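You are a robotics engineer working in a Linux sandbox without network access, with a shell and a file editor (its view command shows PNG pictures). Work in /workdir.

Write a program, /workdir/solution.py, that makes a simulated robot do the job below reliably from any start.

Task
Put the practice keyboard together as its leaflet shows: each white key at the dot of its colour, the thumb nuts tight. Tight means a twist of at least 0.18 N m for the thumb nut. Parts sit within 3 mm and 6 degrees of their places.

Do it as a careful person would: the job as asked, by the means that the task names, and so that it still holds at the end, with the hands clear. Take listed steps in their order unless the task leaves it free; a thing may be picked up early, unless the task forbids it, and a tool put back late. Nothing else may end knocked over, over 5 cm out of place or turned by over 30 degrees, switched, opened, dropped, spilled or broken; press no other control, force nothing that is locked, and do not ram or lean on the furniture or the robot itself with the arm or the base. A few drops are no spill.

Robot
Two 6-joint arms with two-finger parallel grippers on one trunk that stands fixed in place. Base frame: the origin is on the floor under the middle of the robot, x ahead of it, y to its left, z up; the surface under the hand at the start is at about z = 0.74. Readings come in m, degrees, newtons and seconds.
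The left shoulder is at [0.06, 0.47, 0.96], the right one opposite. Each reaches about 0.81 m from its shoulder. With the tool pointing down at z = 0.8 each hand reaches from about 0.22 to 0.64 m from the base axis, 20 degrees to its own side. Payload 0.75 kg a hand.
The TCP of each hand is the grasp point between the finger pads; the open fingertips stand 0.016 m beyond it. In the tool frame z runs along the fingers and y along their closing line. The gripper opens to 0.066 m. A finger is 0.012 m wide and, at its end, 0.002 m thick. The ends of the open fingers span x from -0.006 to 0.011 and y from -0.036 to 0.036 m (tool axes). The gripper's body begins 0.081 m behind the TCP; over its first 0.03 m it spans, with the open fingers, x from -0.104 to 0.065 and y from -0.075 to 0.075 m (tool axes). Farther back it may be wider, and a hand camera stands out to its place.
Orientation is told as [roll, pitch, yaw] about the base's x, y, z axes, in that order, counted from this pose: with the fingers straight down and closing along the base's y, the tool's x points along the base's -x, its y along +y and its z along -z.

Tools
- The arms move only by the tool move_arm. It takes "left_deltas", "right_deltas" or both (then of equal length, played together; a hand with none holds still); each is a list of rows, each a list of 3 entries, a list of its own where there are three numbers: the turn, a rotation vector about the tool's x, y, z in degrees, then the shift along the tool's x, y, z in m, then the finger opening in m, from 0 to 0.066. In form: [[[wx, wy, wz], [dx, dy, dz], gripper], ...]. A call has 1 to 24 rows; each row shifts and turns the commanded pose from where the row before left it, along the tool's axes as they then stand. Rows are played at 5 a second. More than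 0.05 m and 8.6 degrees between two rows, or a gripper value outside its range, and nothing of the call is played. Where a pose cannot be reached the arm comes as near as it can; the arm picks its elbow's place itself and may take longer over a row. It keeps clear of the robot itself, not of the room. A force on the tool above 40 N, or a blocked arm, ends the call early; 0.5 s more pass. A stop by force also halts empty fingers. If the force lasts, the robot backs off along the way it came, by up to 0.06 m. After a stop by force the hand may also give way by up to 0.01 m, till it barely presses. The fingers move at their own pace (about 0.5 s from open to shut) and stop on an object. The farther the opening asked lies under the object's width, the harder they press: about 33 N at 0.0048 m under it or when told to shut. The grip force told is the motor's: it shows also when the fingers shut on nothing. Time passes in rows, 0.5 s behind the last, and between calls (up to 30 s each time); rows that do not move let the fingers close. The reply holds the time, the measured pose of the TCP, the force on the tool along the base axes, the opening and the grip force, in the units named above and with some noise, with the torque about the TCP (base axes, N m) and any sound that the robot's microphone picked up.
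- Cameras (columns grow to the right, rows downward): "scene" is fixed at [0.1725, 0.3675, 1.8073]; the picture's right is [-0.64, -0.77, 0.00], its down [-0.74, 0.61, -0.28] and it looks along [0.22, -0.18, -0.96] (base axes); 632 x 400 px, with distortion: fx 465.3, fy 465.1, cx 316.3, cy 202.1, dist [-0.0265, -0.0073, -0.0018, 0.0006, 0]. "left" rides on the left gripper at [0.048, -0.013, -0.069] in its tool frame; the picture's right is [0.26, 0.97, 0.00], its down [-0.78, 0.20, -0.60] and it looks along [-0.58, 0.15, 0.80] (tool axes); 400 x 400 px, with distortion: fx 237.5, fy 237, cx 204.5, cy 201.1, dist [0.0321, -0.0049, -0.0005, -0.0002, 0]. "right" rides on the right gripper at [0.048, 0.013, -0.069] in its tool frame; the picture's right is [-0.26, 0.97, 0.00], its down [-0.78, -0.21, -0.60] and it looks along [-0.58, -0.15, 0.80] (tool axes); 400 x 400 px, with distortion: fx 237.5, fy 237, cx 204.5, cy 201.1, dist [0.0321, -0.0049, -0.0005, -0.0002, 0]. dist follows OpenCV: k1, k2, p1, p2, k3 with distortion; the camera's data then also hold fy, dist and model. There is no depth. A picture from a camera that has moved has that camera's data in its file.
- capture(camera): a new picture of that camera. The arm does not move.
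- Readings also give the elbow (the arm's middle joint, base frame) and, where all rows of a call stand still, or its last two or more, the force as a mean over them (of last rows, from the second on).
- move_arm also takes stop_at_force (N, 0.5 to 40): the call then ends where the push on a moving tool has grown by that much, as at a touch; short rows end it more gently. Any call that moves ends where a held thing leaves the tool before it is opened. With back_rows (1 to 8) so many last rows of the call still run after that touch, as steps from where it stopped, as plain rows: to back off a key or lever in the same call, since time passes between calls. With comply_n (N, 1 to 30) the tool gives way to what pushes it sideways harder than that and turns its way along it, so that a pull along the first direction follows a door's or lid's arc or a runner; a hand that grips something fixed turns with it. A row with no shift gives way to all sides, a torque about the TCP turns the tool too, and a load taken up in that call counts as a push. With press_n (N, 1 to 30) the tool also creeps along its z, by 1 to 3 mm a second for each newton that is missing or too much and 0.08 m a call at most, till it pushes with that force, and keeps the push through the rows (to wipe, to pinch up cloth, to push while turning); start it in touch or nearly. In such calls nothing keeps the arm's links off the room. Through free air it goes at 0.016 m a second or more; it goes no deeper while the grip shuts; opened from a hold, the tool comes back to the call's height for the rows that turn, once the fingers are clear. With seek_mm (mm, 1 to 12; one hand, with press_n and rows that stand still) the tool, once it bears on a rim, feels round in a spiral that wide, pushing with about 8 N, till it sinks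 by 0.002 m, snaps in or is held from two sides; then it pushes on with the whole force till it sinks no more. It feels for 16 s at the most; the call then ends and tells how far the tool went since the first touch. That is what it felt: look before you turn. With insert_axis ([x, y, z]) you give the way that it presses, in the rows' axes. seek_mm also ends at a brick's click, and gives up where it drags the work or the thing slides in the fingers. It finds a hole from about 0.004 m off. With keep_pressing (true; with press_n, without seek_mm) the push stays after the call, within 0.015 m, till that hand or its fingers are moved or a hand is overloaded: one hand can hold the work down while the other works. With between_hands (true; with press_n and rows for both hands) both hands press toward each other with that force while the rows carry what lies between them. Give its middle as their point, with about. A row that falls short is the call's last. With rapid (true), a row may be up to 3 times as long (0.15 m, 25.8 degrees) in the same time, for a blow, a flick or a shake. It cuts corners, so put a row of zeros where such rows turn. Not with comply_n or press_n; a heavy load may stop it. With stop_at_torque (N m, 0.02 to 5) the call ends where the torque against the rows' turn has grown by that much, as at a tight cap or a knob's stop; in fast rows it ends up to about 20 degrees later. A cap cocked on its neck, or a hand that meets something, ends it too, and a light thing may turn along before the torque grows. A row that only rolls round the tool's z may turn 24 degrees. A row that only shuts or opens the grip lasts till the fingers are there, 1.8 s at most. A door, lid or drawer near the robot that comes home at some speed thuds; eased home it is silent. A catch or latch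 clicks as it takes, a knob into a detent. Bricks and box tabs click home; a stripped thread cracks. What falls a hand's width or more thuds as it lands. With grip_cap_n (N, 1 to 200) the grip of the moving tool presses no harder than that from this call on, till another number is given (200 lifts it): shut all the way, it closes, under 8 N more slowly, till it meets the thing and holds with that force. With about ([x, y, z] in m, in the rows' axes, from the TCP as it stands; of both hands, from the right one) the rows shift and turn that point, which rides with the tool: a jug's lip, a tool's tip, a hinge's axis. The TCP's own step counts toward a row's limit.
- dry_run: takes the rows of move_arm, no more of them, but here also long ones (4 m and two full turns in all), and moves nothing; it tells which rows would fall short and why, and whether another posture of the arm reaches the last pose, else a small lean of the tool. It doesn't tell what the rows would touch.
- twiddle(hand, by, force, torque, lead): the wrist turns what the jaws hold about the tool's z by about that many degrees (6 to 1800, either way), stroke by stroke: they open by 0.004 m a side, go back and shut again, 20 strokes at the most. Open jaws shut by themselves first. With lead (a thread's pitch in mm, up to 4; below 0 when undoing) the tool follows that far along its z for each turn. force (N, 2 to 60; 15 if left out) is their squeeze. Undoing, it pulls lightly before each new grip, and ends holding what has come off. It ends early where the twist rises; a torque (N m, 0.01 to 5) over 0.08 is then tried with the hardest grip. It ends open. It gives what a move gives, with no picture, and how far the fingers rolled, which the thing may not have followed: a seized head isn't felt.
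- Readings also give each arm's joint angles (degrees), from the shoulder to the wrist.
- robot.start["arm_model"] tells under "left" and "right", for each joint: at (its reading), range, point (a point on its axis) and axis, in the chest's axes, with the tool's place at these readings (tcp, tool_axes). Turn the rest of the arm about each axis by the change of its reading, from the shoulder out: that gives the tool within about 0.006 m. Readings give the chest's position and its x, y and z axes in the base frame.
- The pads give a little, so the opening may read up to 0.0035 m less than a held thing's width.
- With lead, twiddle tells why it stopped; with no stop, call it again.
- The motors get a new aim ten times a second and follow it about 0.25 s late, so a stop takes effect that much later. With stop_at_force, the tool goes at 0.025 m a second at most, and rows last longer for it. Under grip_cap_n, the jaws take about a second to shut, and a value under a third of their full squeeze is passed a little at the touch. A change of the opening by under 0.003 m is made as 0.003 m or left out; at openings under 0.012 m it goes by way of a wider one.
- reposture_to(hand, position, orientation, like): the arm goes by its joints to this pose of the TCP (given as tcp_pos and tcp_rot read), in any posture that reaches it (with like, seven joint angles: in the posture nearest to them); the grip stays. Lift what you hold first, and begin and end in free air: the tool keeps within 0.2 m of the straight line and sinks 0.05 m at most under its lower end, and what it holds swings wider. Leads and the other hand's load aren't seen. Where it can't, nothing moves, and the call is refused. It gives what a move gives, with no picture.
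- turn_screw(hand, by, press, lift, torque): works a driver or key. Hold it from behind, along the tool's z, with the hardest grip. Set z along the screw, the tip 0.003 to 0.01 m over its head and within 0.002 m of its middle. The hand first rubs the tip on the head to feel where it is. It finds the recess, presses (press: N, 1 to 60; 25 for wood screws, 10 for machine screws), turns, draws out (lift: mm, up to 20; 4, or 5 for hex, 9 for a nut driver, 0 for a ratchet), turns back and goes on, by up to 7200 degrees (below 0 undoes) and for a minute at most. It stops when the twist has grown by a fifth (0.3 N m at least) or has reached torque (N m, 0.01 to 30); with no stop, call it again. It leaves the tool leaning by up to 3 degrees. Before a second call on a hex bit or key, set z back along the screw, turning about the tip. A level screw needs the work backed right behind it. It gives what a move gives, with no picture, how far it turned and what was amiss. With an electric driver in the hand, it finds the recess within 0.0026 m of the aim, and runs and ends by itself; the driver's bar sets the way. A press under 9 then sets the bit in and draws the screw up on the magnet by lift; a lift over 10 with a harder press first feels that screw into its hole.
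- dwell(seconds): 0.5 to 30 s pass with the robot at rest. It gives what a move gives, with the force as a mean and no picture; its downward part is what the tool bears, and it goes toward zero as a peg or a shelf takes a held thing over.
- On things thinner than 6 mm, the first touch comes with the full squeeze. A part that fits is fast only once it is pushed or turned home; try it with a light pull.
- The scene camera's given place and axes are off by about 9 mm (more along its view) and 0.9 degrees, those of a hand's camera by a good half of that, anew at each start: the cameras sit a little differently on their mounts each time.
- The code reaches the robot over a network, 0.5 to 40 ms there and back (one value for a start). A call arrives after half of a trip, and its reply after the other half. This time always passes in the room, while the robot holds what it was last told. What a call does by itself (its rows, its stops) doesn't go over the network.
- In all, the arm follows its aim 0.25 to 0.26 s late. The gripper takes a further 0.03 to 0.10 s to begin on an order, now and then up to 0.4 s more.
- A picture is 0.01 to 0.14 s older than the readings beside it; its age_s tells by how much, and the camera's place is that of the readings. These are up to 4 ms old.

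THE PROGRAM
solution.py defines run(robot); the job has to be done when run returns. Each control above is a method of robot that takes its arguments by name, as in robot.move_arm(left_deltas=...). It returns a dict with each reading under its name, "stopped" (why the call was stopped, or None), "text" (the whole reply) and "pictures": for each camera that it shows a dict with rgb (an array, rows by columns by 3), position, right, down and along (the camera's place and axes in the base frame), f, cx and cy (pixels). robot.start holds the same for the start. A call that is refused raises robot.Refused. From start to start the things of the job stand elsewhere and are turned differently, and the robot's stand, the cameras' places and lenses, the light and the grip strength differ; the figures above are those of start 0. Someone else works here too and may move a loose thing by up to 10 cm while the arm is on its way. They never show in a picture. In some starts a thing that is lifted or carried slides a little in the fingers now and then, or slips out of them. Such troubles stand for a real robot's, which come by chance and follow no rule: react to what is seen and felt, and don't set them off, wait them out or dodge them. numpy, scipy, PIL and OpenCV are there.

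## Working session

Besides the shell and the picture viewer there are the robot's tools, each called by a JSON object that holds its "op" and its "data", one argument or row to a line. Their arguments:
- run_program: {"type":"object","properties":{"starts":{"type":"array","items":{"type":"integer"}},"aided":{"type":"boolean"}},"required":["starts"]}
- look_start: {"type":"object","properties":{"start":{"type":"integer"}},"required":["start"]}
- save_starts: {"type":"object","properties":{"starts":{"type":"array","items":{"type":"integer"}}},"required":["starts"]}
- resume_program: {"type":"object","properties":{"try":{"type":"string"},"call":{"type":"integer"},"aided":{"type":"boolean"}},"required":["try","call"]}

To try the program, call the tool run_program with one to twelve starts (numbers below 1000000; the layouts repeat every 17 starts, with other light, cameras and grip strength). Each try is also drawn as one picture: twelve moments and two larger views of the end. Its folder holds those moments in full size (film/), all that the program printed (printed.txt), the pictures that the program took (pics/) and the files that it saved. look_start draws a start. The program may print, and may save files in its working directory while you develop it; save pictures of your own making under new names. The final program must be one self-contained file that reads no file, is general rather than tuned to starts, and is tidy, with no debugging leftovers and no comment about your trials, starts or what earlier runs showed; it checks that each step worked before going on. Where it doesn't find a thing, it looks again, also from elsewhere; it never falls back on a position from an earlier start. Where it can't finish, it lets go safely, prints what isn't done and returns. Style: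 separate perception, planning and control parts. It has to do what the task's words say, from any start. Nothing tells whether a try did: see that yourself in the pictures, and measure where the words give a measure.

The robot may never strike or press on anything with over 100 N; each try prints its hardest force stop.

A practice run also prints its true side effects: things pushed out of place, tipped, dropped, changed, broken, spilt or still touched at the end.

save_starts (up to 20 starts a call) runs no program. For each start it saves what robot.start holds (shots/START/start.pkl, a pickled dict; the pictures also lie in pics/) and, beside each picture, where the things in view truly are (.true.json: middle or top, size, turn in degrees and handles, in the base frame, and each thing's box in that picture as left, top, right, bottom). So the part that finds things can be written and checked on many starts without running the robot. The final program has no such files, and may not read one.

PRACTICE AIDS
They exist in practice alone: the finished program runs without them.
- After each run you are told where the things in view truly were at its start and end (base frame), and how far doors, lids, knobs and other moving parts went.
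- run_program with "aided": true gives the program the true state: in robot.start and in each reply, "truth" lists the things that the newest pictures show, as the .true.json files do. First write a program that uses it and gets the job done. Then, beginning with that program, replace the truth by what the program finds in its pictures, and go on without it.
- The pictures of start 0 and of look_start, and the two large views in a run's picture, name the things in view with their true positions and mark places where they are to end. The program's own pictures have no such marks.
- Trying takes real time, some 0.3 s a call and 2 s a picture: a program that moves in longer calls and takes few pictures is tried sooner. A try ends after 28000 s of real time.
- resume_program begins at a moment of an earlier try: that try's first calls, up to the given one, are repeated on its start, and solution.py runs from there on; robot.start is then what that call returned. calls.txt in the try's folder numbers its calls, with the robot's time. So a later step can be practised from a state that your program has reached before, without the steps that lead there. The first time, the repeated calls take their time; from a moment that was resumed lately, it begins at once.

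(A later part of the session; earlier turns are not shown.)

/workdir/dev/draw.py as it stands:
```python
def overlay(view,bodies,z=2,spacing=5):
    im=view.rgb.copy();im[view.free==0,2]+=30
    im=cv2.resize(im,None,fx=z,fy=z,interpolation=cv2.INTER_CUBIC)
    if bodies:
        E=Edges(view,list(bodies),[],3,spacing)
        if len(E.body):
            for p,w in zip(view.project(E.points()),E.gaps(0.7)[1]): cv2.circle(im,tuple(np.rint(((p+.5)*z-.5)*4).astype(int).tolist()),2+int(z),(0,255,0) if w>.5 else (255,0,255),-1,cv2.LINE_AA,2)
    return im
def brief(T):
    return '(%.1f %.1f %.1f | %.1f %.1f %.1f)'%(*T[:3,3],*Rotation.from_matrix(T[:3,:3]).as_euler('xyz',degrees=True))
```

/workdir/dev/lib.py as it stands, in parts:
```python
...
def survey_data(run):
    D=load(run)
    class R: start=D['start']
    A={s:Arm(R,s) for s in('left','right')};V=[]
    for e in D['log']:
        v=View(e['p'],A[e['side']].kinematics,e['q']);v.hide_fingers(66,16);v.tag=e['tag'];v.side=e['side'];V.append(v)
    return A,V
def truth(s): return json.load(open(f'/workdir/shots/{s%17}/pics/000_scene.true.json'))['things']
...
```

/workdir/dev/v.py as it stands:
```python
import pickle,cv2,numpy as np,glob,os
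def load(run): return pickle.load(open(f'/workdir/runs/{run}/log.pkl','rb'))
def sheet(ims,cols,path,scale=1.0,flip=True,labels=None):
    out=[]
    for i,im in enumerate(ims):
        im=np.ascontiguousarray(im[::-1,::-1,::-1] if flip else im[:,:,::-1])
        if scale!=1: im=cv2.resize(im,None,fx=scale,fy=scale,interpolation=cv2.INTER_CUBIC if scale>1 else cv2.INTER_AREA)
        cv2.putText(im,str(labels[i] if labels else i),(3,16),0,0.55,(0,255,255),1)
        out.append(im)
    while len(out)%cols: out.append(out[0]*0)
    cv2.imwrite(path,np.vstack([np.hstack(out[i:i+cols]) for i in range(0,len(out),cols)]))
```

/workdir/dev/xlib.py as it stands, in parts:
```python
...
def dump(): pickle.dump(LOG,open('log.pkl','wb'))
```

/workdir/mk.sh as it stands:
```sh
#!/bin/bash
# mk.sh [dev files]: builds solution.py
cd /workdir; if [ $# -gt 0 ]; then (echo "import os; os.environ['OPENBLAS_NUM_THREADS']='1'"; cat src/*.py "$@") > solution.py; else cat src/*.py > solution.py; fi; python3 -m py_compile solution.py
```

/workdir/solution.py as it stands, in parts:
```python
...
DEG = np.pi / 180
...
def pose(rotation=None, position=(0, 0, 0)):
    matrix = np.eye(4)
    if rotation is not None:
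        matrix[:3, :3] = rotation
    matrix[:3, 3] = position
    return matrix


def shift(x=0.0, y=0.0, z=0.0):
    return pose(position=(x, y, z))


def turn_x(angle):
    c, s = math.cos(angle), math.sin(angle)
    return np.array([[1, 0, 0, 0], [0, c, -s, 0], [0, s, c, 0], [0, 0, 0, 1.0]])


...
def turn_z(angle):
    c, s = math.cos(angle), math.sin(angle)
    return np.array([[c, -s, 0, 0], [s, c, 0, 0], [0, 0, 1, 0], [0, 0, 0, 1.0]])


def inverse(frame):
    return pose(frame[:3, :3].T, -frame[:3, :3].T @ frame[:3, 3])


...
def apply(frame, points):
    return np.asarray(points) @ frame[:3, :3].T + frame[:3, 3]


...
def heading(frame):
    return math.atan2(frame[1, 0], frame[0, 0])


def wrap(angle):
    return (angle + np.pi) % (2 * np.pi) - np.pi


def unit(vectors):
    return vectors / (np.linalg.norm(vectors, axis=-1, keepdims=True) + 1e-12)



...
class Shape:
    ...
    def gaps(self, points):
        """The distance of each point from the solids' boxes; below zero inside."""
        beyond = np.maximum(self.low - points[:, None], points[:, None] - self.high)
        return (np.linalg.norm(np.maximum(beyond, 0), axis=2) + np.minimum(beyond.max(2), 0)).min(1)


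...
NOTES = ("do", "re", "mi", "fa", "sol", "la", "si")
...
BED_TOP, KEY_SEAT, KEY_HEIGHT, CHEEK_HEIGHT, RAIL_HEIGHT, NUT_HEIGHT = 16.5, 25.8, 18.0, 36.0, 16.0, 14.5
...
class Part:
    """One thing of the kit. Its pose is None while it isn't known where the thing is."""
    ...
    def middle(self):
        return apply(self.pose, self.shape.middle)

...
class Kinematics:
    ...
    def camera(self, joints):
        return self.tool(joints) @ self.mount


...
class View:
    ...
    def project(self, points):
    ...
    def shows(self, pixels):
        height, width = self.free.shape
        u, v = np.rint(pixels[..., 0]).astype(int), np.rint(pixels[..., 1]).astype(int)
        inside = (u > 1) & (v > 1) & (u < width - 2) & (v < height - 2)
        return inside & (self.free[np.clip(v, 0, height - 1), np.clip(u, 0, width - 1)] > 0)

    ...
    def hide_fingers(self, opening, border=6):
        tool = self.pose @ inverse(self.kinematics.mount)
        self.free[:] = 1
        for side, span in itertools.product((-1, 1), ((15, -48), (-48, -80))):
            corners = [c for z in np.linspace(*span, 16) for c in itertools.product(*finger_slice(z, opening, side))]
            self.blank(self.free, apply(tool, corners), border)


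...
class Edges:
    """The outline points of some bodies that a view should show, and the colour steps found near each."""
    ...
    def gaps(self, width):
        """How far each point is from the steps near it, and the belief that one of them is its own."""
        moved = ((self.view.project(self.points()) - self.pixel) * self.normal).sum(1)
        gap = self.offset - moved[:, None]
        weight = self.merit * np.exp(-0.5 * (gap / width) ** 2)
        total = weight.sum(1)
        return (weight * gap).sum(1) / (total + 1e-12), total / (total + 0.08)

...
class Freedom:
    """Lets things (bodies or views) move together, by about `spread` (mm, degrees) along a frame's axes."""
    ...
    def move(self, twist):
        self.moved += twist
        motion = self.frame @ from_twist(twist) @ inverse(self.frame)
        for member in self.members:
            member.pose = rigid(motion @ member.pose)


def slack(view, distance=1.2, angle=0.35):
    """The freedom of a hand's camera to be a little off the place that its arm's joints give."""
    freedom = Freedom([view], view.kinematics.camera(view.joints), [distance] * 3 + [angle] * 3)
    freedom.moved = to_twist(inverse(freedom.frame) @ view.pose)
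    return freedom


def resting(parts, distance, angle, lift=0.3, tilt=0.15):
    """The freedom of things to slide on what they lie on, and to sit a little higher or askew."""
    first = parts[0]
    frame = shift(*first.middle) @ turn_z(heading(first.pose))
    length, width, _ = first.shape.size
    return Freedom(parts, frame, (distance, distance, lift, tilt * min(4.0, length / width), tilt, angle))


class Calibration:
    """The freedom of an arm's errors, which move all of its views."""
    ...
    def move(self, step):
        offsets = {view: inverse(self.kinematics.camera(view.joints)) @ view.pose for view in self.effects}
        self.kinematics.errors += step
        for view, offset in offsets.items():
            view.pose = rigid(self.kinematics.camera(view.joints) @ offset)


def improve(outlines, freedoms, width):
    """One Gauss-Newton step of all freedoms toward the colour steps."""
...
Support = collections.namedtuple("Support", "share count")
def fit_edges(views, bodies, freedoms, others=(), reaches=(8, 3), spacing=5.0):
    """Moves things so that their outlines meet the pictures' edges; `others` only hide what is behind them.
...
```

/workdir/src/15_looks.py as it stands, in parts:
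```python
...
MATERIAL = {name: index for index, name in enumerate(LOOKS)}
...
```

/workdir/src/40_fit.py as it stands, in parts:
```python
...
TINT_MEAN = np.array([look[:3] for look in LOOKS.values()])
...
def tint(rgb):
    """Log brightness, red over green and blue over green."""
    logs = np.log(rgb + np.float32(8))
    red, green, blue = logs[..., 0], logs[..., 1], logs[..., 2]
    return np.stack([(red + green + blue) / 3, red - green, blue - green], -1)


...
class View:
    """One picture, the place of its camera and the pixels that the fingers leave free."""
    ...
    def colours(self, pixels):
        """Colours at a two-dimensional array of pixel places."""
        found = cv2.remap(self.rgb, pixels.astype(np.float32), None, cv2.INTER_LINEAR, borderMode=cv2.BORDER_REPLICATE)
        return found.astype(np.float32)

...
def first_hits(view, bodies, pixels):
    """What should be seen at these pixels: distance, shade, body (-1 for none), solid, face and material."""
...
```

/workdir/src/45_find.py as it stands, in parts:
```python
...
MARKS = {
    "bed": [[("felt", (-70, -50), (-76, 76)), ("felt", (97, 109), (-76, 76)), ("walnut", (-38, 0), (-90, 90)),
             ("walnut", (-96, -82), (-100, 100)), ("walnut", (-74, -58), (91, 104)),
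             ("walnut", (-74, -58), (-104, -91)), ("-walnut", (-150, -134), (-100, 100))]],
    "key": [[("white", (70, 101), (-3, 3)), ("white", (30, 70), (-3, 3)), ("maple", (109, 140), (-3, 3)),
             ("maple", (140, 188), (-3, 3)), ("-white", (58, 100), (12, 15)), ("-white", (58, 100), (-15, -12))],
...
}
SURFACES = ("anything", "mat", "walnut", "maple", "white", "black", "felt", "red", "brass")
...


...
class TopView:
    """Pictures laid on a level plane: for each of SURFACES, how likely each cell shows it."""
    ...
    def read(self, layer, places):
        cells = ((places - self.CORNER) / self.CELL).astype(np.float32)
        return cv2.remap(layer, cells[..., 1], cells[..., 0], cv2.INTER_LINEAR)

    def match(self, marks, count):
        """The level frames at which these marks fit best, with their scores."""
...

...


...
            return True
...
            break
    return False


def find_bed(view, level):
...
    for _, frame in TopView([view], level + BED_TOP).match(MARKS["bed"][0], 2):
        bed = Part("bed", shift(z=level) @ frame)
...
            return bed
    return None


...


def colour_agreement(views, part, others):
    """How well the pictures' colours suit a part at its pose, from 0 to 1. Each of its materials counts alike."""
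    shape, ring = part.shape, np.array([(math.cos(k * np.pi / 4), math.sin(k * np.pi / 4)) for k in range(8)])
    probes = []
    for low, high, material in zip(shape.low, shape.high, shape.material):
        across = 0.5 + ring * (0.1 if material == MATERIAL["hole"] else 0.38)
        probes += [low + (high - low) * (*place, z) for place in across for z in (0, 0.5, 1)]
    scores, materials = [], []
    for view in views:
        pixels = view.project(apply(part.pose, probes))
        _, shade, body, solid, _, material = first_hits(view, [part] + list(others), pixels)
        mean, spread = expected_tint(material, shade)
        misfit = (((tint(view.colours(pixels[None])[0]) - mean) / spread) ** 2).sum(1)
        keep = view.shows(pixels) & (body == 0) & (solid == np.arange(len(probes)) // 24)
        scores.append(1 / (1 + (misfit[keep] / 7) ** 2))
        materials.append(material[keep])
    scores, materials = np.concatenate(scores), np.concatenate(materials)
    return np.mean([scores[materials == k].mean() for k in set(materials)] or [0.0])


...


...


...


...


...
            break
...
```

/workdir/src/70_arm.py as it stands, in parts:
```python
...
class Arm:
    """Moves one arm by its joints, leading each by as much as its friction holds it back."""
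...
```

View /workdir/pics/a.png

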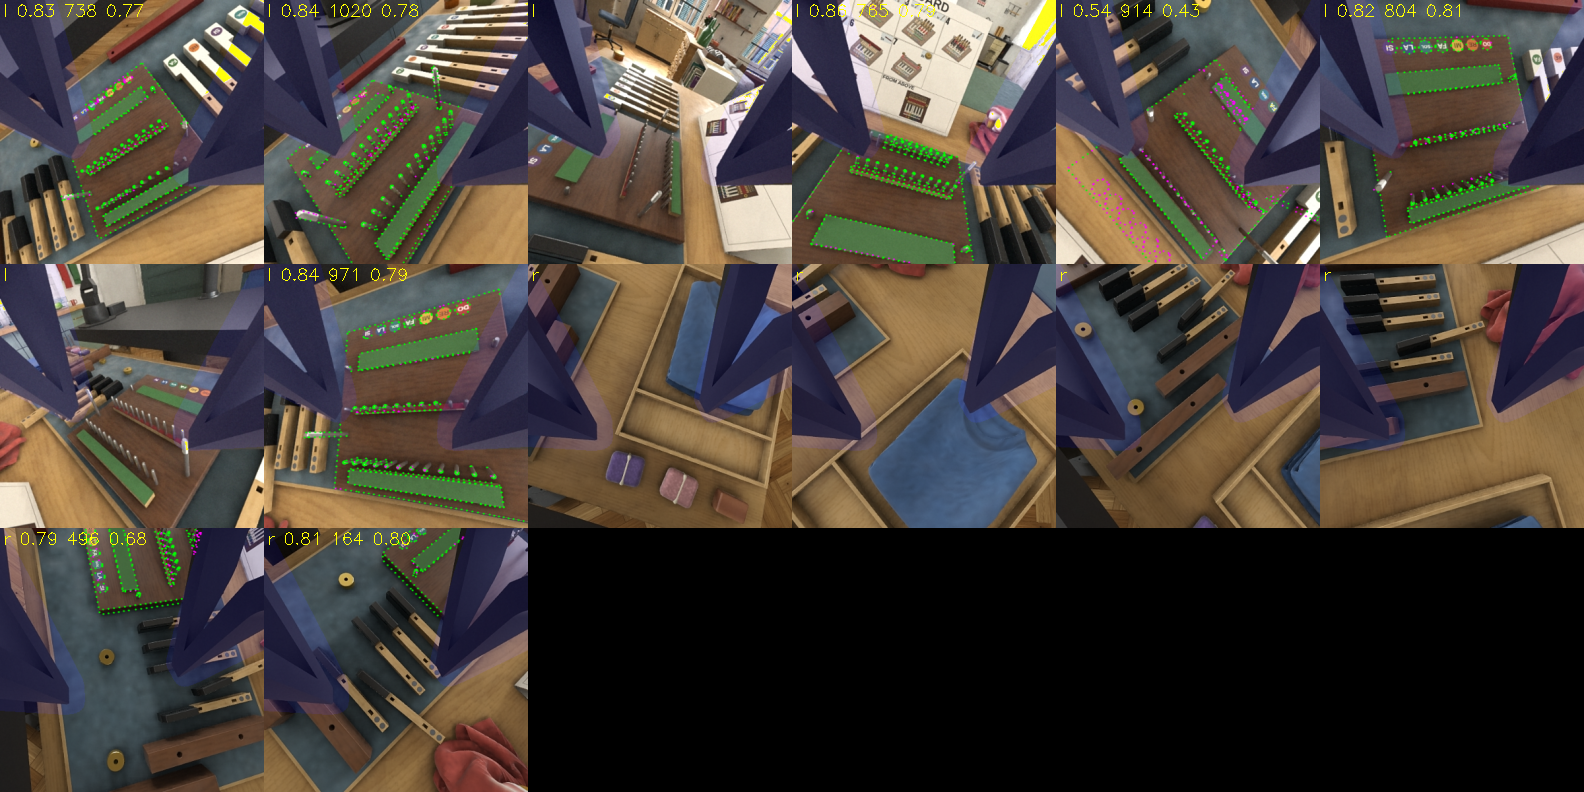

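View /workdir/pics/b.png

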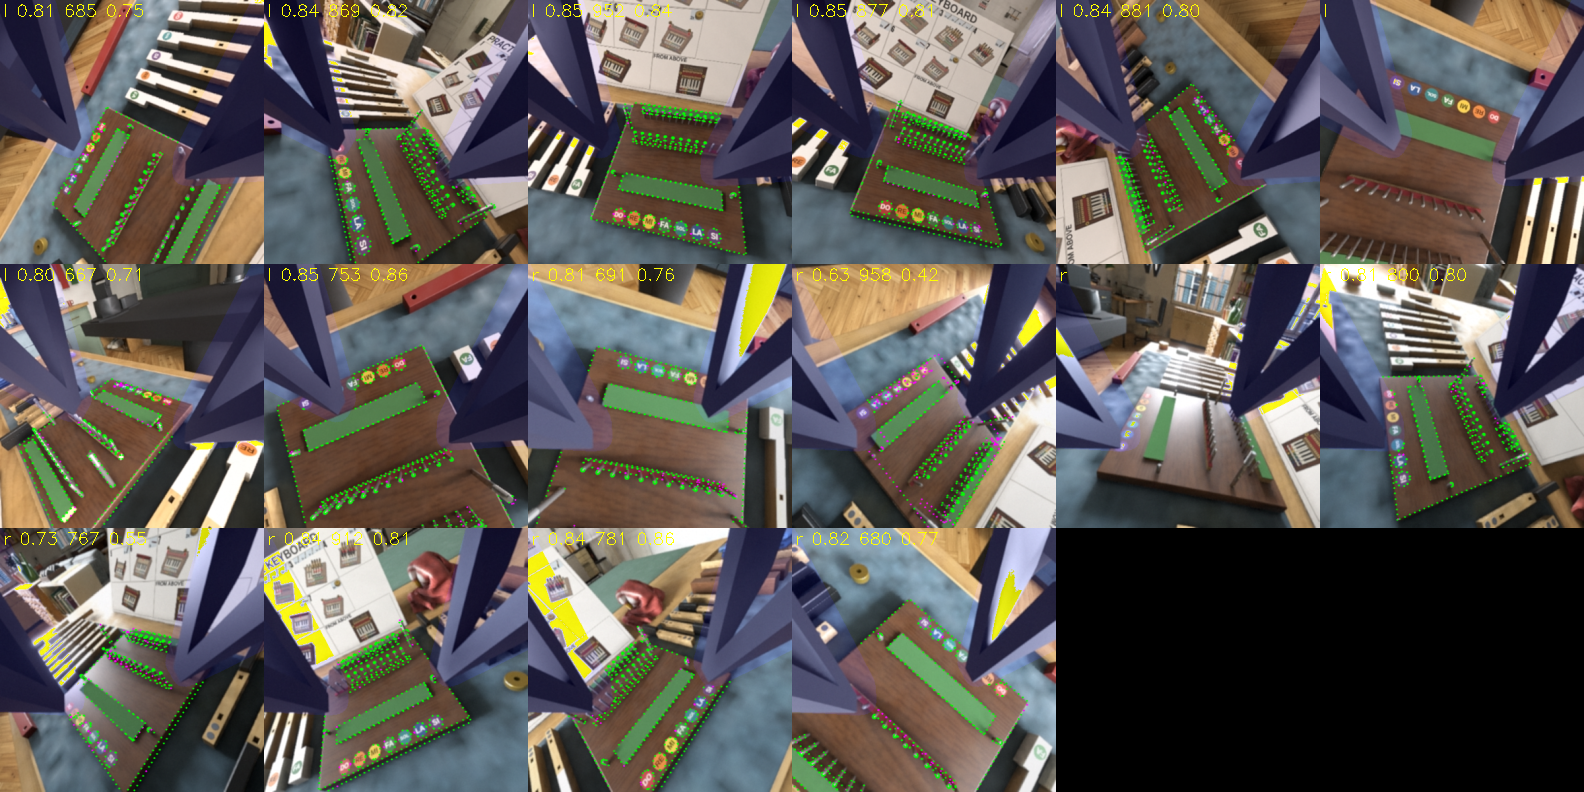

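```bash
cd /workdir
python3 - <<'E'
s=open('src/45_find.py').read()
a=s.index('def find_bed(');b=s.index('def colour_agreement(')
s=s[:a]+'''def pooled(supports):
    count = sum(support.count for support in supports)
    return Support(sum(support.share * support.count for support in supports) / max(count, 1), count)


def lock(view, bodies, doubt, attempts):
    """Sets a view's place by known bodies, from up to `doubt` mm off. Returns whether that worked."""
    start, jitter = view.pose, np.random.default_rng(0)
    focus = start @ shift(z=np.clip(np.linalg.norm(bodies[0].middle - start[:3, 3]), 120, 280))
    for attempt in range(attempts):
        freedom = Freedom([view], focus, [2 * doubt] * 3 + [doubt / 2] * 3)
        freedom.move(jitter.normal(size=6) * freedom.spread / 4 * min(attempt, 1))
        reaches = [reach for reach in (20, 10, 5, 3) if reach <= 2 * doubt]
        support = pooled(fit_edges([view], bodies, [freedom], reaches=reaches, spacing=8).values())
        if support.count > 130 and support.share > 0.7:
            return True
        view.pose = start
        if support.count < 100:
            break
    return False


def find_bed(view, level):
    """The bed as a roughly placed view shows it, with the view's place set to suit; None if it doesn't show it."""
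    for _, frame in TopView([view], level + BED_TOP).match(MARKS["bed"][0], 2):
        bed = Part("bed", shift(z=level) @ frame)
        if lock(view, [bed], 12, 5):
            return bed
    return None


def calibrate(views, landmarks):
    """Fits the arms' errors, and the places of things that lie flat, to views that are locked on those things."""
    outlines = [Edges(view, landmarks, [], 3, 9) for view in views]
    freedoms = [Calibration(kinematics, views) for kinematics in {view.kinematics for view in views}]
    freedoms += [resting([part], 30, 5, lift=0.05, tilt=0.005) for part in landmarks]
    freedoms += [Freedom(landmarks, np.eye(4), (1e-3, 1e-3, 2, 1e-4, 1e-4, 1e-4))]
    for width in (1.5, 1.5, 0.8, 0.6):
        improve([edges for edges in outlines if len(edges.body)], freedoms + [slack(view, 0.7, 0.2) for view in views], width)


'''+s[b:]+'''
def lying(shape, quarters):
    """A part's pose over the level frame on which it lies, rolled about its length by so many quarter turns."""
    roll = turn_x(quarters * np.pi / 2) @ shift(z=-shape.high[0, 2] / 2)
    return shift(z=-apply(roll, shape.corners)[:, 2].min()) @ roll


def end_for_end(shape):
    return shift(shape.middle[0]) @ turn_z(np.pi) @ shift(-shape.middle[0])


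def clearest_views(views, part, count):
    """The views that show most of a part, and most steeply."""
    spine = apply(part.pose, part.shape.middle + np.linspace(-0.55, 0.55, 12)[:, None] * (part.shape.size[0], 0, 0))
    merits = [(view.shows(view.project(spine)) * unit(view.pose[:3, 3] - spine)[:, 2] ** 2).mean() for view in views]
    return [views[k] for k in np.argsort(merits)[::-1][:count] if merits[k] > 0.12]


def rate(views, part, others, doubt):
    """Fits a part to pictures from up to `doubt` mm off, and rates from 0 to 1 how well it then explains them."""
    places = [view.pose for view in views]
    near = [other for other in others if np.linalg.norm(other.middle - part.middle) < 190]
    freedoms = [resting([part], 2 * doubt, doubt, lift=doubt / 3, tilt=doubt / 10)]
    freedoms += [Freedom([view], view.pose, (0.7, 0.7, 0.7, 0.15, 0.15, 0.15)) for view in views]
    reaches = [reach for reach in (10, 5, 3) if reach <= max(doubt, 3)]
    support = fit_edges(views, [part], freedoms, near, reaches, spacing=3 if part.kind == "nut" else 6)[part]
    rating = support.share * support.count / (support.count + 4) * math.sqrt(colour_agreement(views, part, near))
    for view, place in zip(views, places):
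        view.pose = place
    return rating


def identify(views, names, frame, others):
    """Which of these like things lies at a level frame, and on which of its sides: (rating, part)."""
    views = clearest_views(views, Part(names[0], frame), 2)
    rated = [(0.0, None)]
    for quarters in (0, 2) if names[0] == "nut" else (0, 1, -1, 2):
        if not views or max(rating for rating, _ in rated) > SURE and names[0] != "nut":
            break
        part = Part("re" if names[0] in NOTES else names[0])
        part.pose = frame @ lying(part.shape, quarters)
        rate(views, part, others, 10)
        turns = [np.eye(4)] + [end_for_end(part.shape)] * (part.kind == "cheek")
        variants = [Part(name, part.pose @ turn) for name in names for turn in turns]
        variants.sort(key=lambda variant: -colour_agreement(views, variant, []))
        rated += [(rate(views, variant, others, 5), variant) for variant in variants[:3 if quarters else 1]]
    return max(rated, key=lambda entry: entry[0])


def overlap(part, other):
    """Whether two things would fill the same room."""
    spine = part.shape.middle * (1, 0, 0.7) + np.linspace(-0.45, 0.45, 20)[:, None] * (part.shape.size[0], 0, 0)
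    return (other.shape.gaps(apply(inverse(other.pose) @ part.pose, spine)) < 1.5).mean() > 0.2


def find_parts(views, names, known, level):
    """Those of the named things that the views show lying at about this level, apart from the known things."""
    top, missing, found = TopView(views, level + 16, known), list(names), []
    for kind, templates in MARKS.items():
        for marks in templates:
            count = sum(Part(name).kind == kind for name in missing)
            for _, frame in top.match(marks, 2 * count + 3) if count else ():
                like = list(dict.fromkeys(name for name in missing if Part(name).kind == kind))
                frame = shift(z=level) @ frame
                if like and not any(overlap(Part(like[0], frame), other) for other in found):
                    rating, part = identify(views, like, frame, known + found)
                    trace("find", kind, round(_, 2), round(rating, 2), part and part.name, part and brief(part.pose @ shift(*part.shape.middle)))
                    if rating > LIKELY and not any(overlap(part, other) for other in known + found):
                        found.append(part)
                        missing.remove(part.name)
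    return found

'''
s=s.replace('''"felt", "red", "brass")
''','''"felt", "red", "brass")
LIKELY, SURE = 0.5, 0.66
''')
open('src/45_find.py','w').write(s)
E
cat >> dev/lib.py <<'E'
VERB=int(os.environ.get('VERB',0))
def trace(*a):
    if VERB: print(*a)
def compare(parts,s):
    T=truth(s);out=[]
    for p in parts:
        c=[t for t in T if p.name in t['name'].split()]
        if not c: out.append(f'{p.name}{p.middle.round()}');continue
        t=min(c,key=lambda t:np.linalg.norm(np.array(t['centre'])*1000-p.middle));d=p.middle-np.array(t['centre'])*1000
        out.append('%s %.0f,%.0f,%.0f/%.0f'%(p.name,*d,wrap(heading(p.pose)-(t['yaw']+90*(p.name!='rail'))*DEG)/DEG)+('' if p.pose[2,2]>.998 else ' T%.0f'%np.degrees(np.arccos(p.pose[2,2]))))
    print(len(parts),'; '.join(out))
E
cat > dev/s1.py <<'E'
from lib import *
for s in map(int,sys.argv[1:]):
    A,V=survey_data(f'006_start{s}');t0=time.time();bed=None;locked=[]
    for a in A.values():
        U=[v for v in V if v.side==a.side][::-1]
        for v in sorted(U,key=lambda v:v.pose[2,2]+(v.tag!='cal')):
            b=find_bed(v,749)
            if b:
                bed=bed or b;v.pose=bed.pose@inverse(b.pose)@v.pose;locked.append(v);U.remove(v);break
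        mine=locked[-1:];calibrate(locked,[bed])
        while U:
            v=min(U,key=lambda v:min(np.abs(v.joints-u.joints).sum() for u in mine));U.remove(v);v.pose=v.kinematics.camera(v.joints)
            if lock(v,[bed],10 if len(mine)<3 else 5,4): mine.append(v);locked.append(v);len(mine)<5 and calibrate(locked,[bed])
        calibrate(locked,[bed]);print(s,a.side,len(mine),a.kinematics.errors)
    for v in V:
        if v not in locked: v.pose=v.kinematics.camera(v.joints)
        v.hide_fingers(66)
    t1=time.time()
    P=find_parts(V,list(NOTES)+['sharp']*5+['cheek','cheek','rail','nut','nut'],[bed],bed.pose[2,3]);compare([bed]+P,s)
    print('slack',np.std([slack(v).moved/[1,1,1,DEG,DEG,DEG] for v in locked],0),'time',round(t1-t0,1),round(time.time()-t1,1))
    pickle.dump((A['left'].kinematics.errors,A['right'].kinematics.errors,[(v.pose,v in locked) for v in V],[(p.name,p.pose) for p in [bed]+P]),open(f'/tmp/s1_{s}.pkl','wb'))
E
(python3 dev/s1.py 0 1 2 > /tmp/o1 2>&1 & python3 dev/s1.py 4 7 11 > /tmp/o2 2>&1; wait; cat /tmp/o1 /tmp/o2)
```

```text
0 left 14 [ 0.1   0.07 -0.14  3.04  0.45  1.52 -0.17 -0.01 -0.   -0.92  2.91  6.73 -0.24  0.41  0.49]
0 right 1 [ 0.44 -0.09  0.59 -1.62  0.88 -0.75 -0.    0.   -0.   -0.35 -0.19 -2.4   0.1  -0.08 -0.14]
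18 bed -3,-1,2/-0; do -1,0,1/-1; fa -1,-1,1/-0; la -1,-1,-0/-0; mi 0,-2,0/-1; si -1,-1,1/-0 T5; re -1,-2,1/-0 T4; sol -1,-1,1/-0; sharp -5,-3,2/-0; sharp -4,-2,1/-0; sharp -5,-1,2/-0; sharp -7,-2,2/-0; sharp -4,-2,1/-0; cheek -7,-2,0/-1; cheek -8,-1,0/-1; rail -3,1,-3/180; nut[ 281. -161.  760.]; nut[298.  -5. 759.]
slack [0.29 0.32 0.32 0.07 0.09 0.08] time 3.3 6.1
1 left 10 [-0.18 -0.1   0.13 -1.7  -0.4  -0.37 -0.21 -0.1   0.06  6.8   6.09 -1.77 -0.24  0.39  0.08]
1 right 11 [-1.59 -0.38  0.09  2.3   3.63  1.88  0.26  0.01 -0.09  1.63  3.78 -1.39 -0.26  0.11  0.26]
11 bed -2,-4,2/-1; sharp -7,-5,3/-1; sharp -6,-5,3/-1; sharp -5,-5,3/-1; sharp -5,-6,1/-1; sharp -4,-6,3/-1; cheek -10,-2,1/-1; cheek -9,-5,2/-1; rail -2,-1,-1/-180 T179; nut[ 315. -187.  761.]; nut[325. -76. 762.]
slack [0.23 0.33 0.34 0.12 0.08 0.08] time 6.3 15.4
2 left 12 [-0.11  0.31 -0.21  1.66 -1.51  2.12 -0.11 -0.12  0.    0.24  1.96  3.65  0.61  0.23  0.4 ]
2 right 10 [-0.67  0.22 -0.07  0.8  -0.02  2.94 -0.01 -0.04 -0.02 -2.78  2.78  5.06  0.16 -0.32  0.16]
18 bed 4,-3,-2/-0; do 6,-3,-1/-0 T8; la 6,-2,-2/-0; mi 6,-4,-2/-0; re 4,-3,-2/-1; fa 5,-3,-2/-1 T4; sol 5,-3,-2/-1; si 5,-2,-2/-0; sharp 2,-3,-10/0 T175; sharp 3,-3,0/-1; sharp 1,-4,0/-0; sharp 2,-3,-1/-0; sharp 3,-3,-1/-0; cheek 1,-4,-1/-1; cheek 1,-3,-2/-0; rail 3,-1,-4/180 T176; nut[ 387. -289.  758.]; nut[ 437. -129.  756.]
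slack [0.27 0.23 0.31 0.07 0.09 0.06] time 5.6 7.9
4 left 11 [ 0.08  0.23 -0.01  4.42 -0.87  1.12  0.04 -0.03  0.04 -0.8  -7.79 -4.78 -0.26 -0.04  0.12]
4 right 12 [ 1.13  0.44 -0.57 -1.92 -1.85  1.81 -0.01  0.01  0.03  2.84 -7.09  3.49  0.42 -0.07  0.08]
18 bed 5,2,-0/1; la 4,3,-2/0; mi 4,3,-2/0; fa 4,2,-2/0; do 3,4,-2/1; sol 4,2,-2/0; re 4,3,-2/0; si 4,3,-2/1; sharp 7,3,1/0; sharp 7,3,0/1; sharp 6,3,0/1; sharp 7,2,1/1; sharp 6,2,-0/1; cheek 8,2,-0/1; cheek 8,2,-0/1; rail 4,1,-4/0 T164; nut[ 323. -231.  757.]; nut[ 296. -378.  758.]
slack [0.3  0.42 0.28 0.09 0.08 0.08] time 4.0 6.6
7 left 12 [-0.03  0.14 -0.38  2.87  0.82 -1.23 -0.03 -0.3  -0.06 -2.85 -3.84 -2.08  0.05  0.7   0.45]
7 right 12 [ 0.83  0.21 -0.2  -0.81 -1.81 -1.87  0.   -0.05 -0.03  1.15  5.89 -1.99 -0.59  0.73  0.31]
14 bed 1,4,0/0; fa 0,5,1/0 T8; re 0,5,0/1; si -0,6,1/1; sol -1,6,1/0; la -0,4,1/1; do -0,5,2/1; mi 1,2,2/0; sharp 4,3,1/1; cheek 48,-129,-7/-177 T170; cheek 7,4,-4/1 T4; rail -1,4,2/-180; nut[ 350. -206.  756.]; nut[ 406. -226.  759.]
slack [0.36 0.41 0.44 0.12 0.11 0.09] time 4.6 9.0
11 left 12 [ 0.11 -0.17  0.5   1.35 -1.05 -1.77  0.04 -0.03  0.07 -2.96 -0.81  4.16 -0.3   0.12 -0.04]
11 right 12 [-0.2   0.09  0.13 -0.44  1.02 -2.77 -0.01 -0.14 -0.03 -2.93  5.23 -2.11  0.36 -0.24 -0.42]
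18 bed -2,-3,-0/-0; re 1,-4,-0/-0 T5; do 1,-3,1/-0 T12; fa -0,-3,-1/-0 T4; si 1,-3,-1/-0; la 1,-3,-2/-0; sol 1,-3,-2/-0; mi -3,-1,5/-176 T85; sharp -2,-4,1/-0; sharp -2,-4,0/-0; sharp -3,-4,0/-0; sharp -2,-4,-0/0; sharp -3,-4,2/0; cheek -4,-2,1/-0; cheek -4,-4,-0/-1; rail -0,0,-2/-180; nut[ 257. -193.  758.]; nut[ 262. -345.  760.]
slack [0.27 0.4  0.39 0.1  0.09 0.07] time 4.4 8.4
```

```bash
cd /workdir
cat >> dev/lib.py <<'E'
def surveyed(s):
    A,V=survey_data(f'006_start{s}');el,er,C,P=pickle.load(open(f'/tmp/s1_{s}.pkl','rb'));A['left'].kinematics.errors=el;A['right'].kinematics.errors=er
    for v,(T,l) in zip(V,C): v.pose=T;v.locked=l;v.hide_fingers(66)
    return A,V,[Part(*p) for p in P]
PAL=np.array([(120,120,120),(40,70,130),(120,60,20),(230,190,110),(255,255,255),(0,0,0),(0,200,0),(255,0,0),(255,255,0)],float)
def topimg(top): return (np.einsum('kij,kc->ijc',np.array([top.odds[n] for n in SURFACES]),PAL)+60*~top.seen[...,None]).astype(np.uint8)
E
cat > /tmp/a.py <<'E'
import sys; sys.path.insert(0,'dev')
from lib import *
ims=[];J=[]
for s in (0,1,2,4,7,11):
    A,V,P=surveyed(s)
    if s in(1,7): ims.append(topimg(TopView(V,765,P[:1])));J+=[V[i].rgb for i in ((1,3) if s==1 else (17,19))]
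    for side in A:
        acc={}
        for v in V:
            if v.side!=side: continue
            Q=np.mgrid[2:400:4,2:400:4].T.reshape(-1,2).astype(float);d,sh,b,so,f,m=first_hits(v,P,Q);lab=(m*(sh<.3)).reshape(100,100).astype(np.uint8);ok=(cv2.erode(lab,None)==cv2.dilate(lab,None)).ravel()&v.shows(Q)
            t=tint(v.colours(Q[None])[0])
            for n in('walnut','felt','white','maple','black'):
                k=ok&(lab.ravel()==MATERIAL[n])
                if k.sum()>4: acc.setdefault(n,[]).append(np.median(t[k],0)-TINT_MEAN[MATERIAL[n]])
        print(s,side,' '.join('%s %s ±%.2f'%(n,np.mean(a,0),np.std(a,0)[0]) for n,a in sorted(acc.items())))
a=np.hstack([i[::-1,::-1] for i in ims]);b=cv2.resize(np.hstack([j[::-1,::-1] for j in J]),(1520,380));cv2.imwrite('pics/a.png',np.vstack([a,b])[:,:,::-1])
E
python3 /tmp/a.py
```

```text
0 left black [ 0.26  0.07 -0.06] ±0.32 felt [ 0.02  0.07 -0.03] ±0.05 maple [-0.02  0.03 -0.06] ±0.06 walnut [-0.02  0.02 -0.05] ±0.07 white [ 0.07  0.03 -0.04] ±0.06
0 right black [-0.06  0.05 -0.04] ±0.00 felt [-0.11  0.04 -0.02] ±0.02 maple [-0.27  0.02 -0.04] ±0.05 walnut [ 0.02  0.   -0.01] ±0.11
1 left black [-0.24 -0.25  0.12] ±0.00 felt [ 0.03 -0.24  0.16] ±0.06 walnut [-0.07 -0.25  0.1 ] ±0.06
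1 right black [ 0.06  0.04 -0.06] ±0.20 felt [ 0.1   0.03 -0.02] ±0.07 maple [ 0.    0.01 -0.04] ±0.09 walnut [ 0.15 -0.02 -0.01] ±0.14
2 left felt [0.07 0.06 0.01] ±0.10 maple [ 0.17 -0.01  0.05] ±0.11 walnut [-0.08  0.07 -0.06] ±0.09 white [ 0.09  0.04 -0.  ] ±0.04
2 right black [-0.04  0.05 -0.03] ±0.28 felt [0.27 0.02 0.05] ±0.15 maple [ 0.15 -0.05  0.08] ±0.19 walnut [ 0.29 -0.04  0.04] ±0.19 white [0.1  0.01 0.03] ±0.04
4 left black [ 0.12  0.07 -0.04] ±0.00 felt [-0.05  0.07 -0.  ] ±0.05 maple [-0.05  0.04 -0.03] ±0.05 walnut [-0.13  0.05 -0.04] ±0.04 white [-0.01  0.05 -0.03] ±0.03
4 right black [ 0.17  0.07 -0.02] ±0.24 felt [0.03 0.07 0.01] ±0.09 maple [ 0.    0.04 -0.01] ±0.09 walnut [ 0.03  0.03 -0.  ] ±0.14 white [ 0.09  0.04 -0.  ] ±0.02
7 left felt [0.19 0.04 0.02] ±0.06 maple [ 0.18 -0.01  0.02] ±0.07 walnut [ 0.06  0.04 -0.04] ±0.07 white [0.14 0.01 0.03] ±0.02
7 right black [ 0.29  0.05 -0.04] ±0.00 felt [0.42 0.04 0.02] ±0.14 maple [ 0.34 -0.11  0.06] ±0.00 walnut [ 0.41 -0.04  0.  ] ±0.20
11 left felt [-0.09  0.02 -0.02] ±0.09 maple [-0.02 -0.02 -0.02] ±0.09 walnut [-0.15 -0.01 -0.05] ±0.08 white [ 0.01 -0.   -0.03] ±0.07
11 right black [ 0.24  0.04 -0.05] ±0.11 felt [ 0.16  0.03 -0.02] ±0.06 maple [ 0.1   0.01 -0.03] ±0.05 walnut [ 0.18 -0.01 -0.01] ±0.10
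```

View /workdir/pics/a.png

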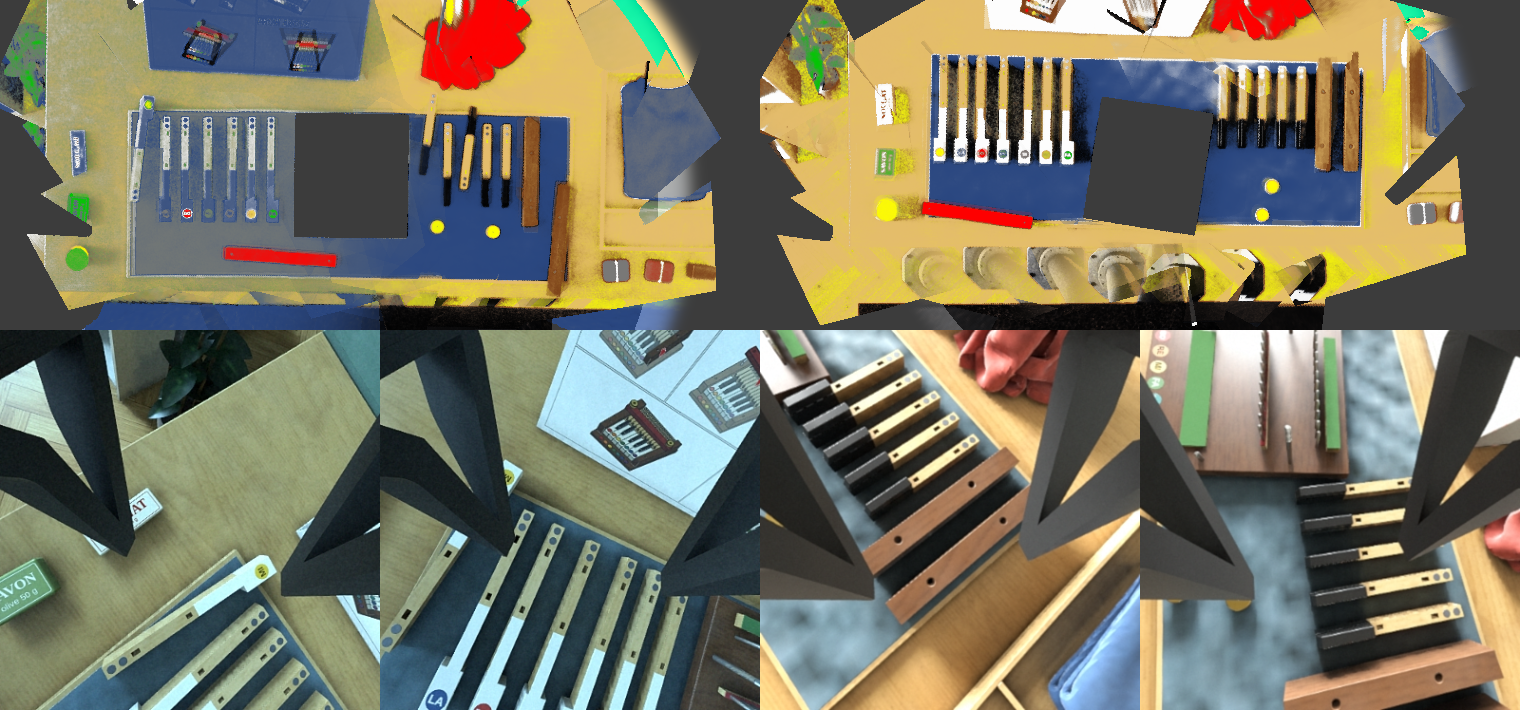

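```bash
cd /workdir
cat > /tmp/a.py <<'E'
import sys; sys.path.insert(0,'dev')
from lib import *
def fing(v):
    v.hide_fingers(66,0);m=cv2.erode(1-v.free,np.ones((15,15),np.uint8))>0;c=cv2.blur(v.rgb.astype(np.float32),(5,5))[m];l=np.log(c+.5);k=l.mean(1)<np.percentile(l.mean(1),75);l=l[k]
    return np.median(np.c_[l.mean(1),l[:,0]-l[:,1],l[:,2]-l[:,1]],0)
for s in (0,1,2,4,7,11):
    A,V,P=surveyed(s)
    for side in A:
        a=np.array([fing(v) for v in V if v.side==side]);print(s,side,a.mean(0),a.std(0))
out=[]
for s in range(17):
    class R: start=pickle.load(open(f'shots/{s}/start.pkl','rb'))
    for side in('left','right'):
        a=Arm(R,side);v=View(R.start['pictures'][side],a.kinematics,a.joints);out.append('%d%s%s'%(s,side[0],fing(v)))
print(' '.join(out))
E
python3 /tmp/a.py
```

```text
0 left [ 3.72  0.06 -0.09] [0.21 0.01 0.02]
0 right [ 3.45  0.04 -0.07] [0.08 0.01 0.01]
1 left [ 3.54 -0.34  0.12] [0.23 0.02 0.02]
1 right [ 3.55  0.03 -0.08] [0.23 0.01 0.02]
2 left [ 3.46  0.09 -0.07] [0.35 0.04 0.05]
2 right [ 3.67  0.02 -0.04] [0.4  0.03 0.04]
4 left [ 3.66  0.07 -0.05] [0.18 0.01 0.02]
4 right [ 3.7   0.06 -0.03] [0.16 0.01 0.01]
7 left [ 3.64  0.05 -0.05] [0.34 0.03 0.04]
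7 right [ 3.87  0.02 -0.07] [0.32 0.03 0.04]
11 left [ 3.6  -0.   -0.07] [0.21 0.01 0.02]
11 right [ 3.76  0.02 -0.06] [0.13 0.01 0.01]
0l[ 3.57  0.05 -0.07] 0r[ 3.71  0.03 -0.05] 1l[ 3.5  -0.35  0.14] 1r[ 3.71  0.01 -0.05] 2l[ 3.53  0.07 -0.04] 2r[ 3.69  0.   -0.02] 3l[ 3.6  -0.02 -0.07] 3r[ 3.93 -0.   -0.08] 4l[ 3.72  0.06 -0.03] 4r[ 3.86  0.05 -0.  ] 5l[ 3.41 -0.02 -0.04] 5r[ 3.65 -0.03 -0.  ] 6l[ 4.05  0.09 -0.04] 6r[ 4.18  0.05 -0.04] 7l[ 3.46  0.04 -0.05] 7r[ 3.73  0.01 -0.08] 8l[ 3.12  0.11 -0.22] 8r[ 3.45  0.05 -0.18] 9l[ 3.72  0.08 -0.03] 9r[ 4.    0.06 -0.01] 10l[ 3.59  0.03 -0.04] 10r[ 3.87  0.01 -0.04] 11l[ 3.45 -0.01 -0.05] 11r[ 3.83  0.01 -0.05] 12l[ 3.1   0.1  -0.18] 12r[ 3.6   0.04 -0.06] 13l[ 3.7   0.05 -0.11] 13r[ 3.8  -0.01 -0.06] 14l[ 3.65 -0.   -0.06] 14r[ 3.76  0.   -0.06] 15l[ 3.13  0.1  -0.22] 15r[ 3.65  0.03 -0.11] 16l[ 3.49  0.01 -0.1 ] 16r[ 3.63  0.1  -0.13]
```

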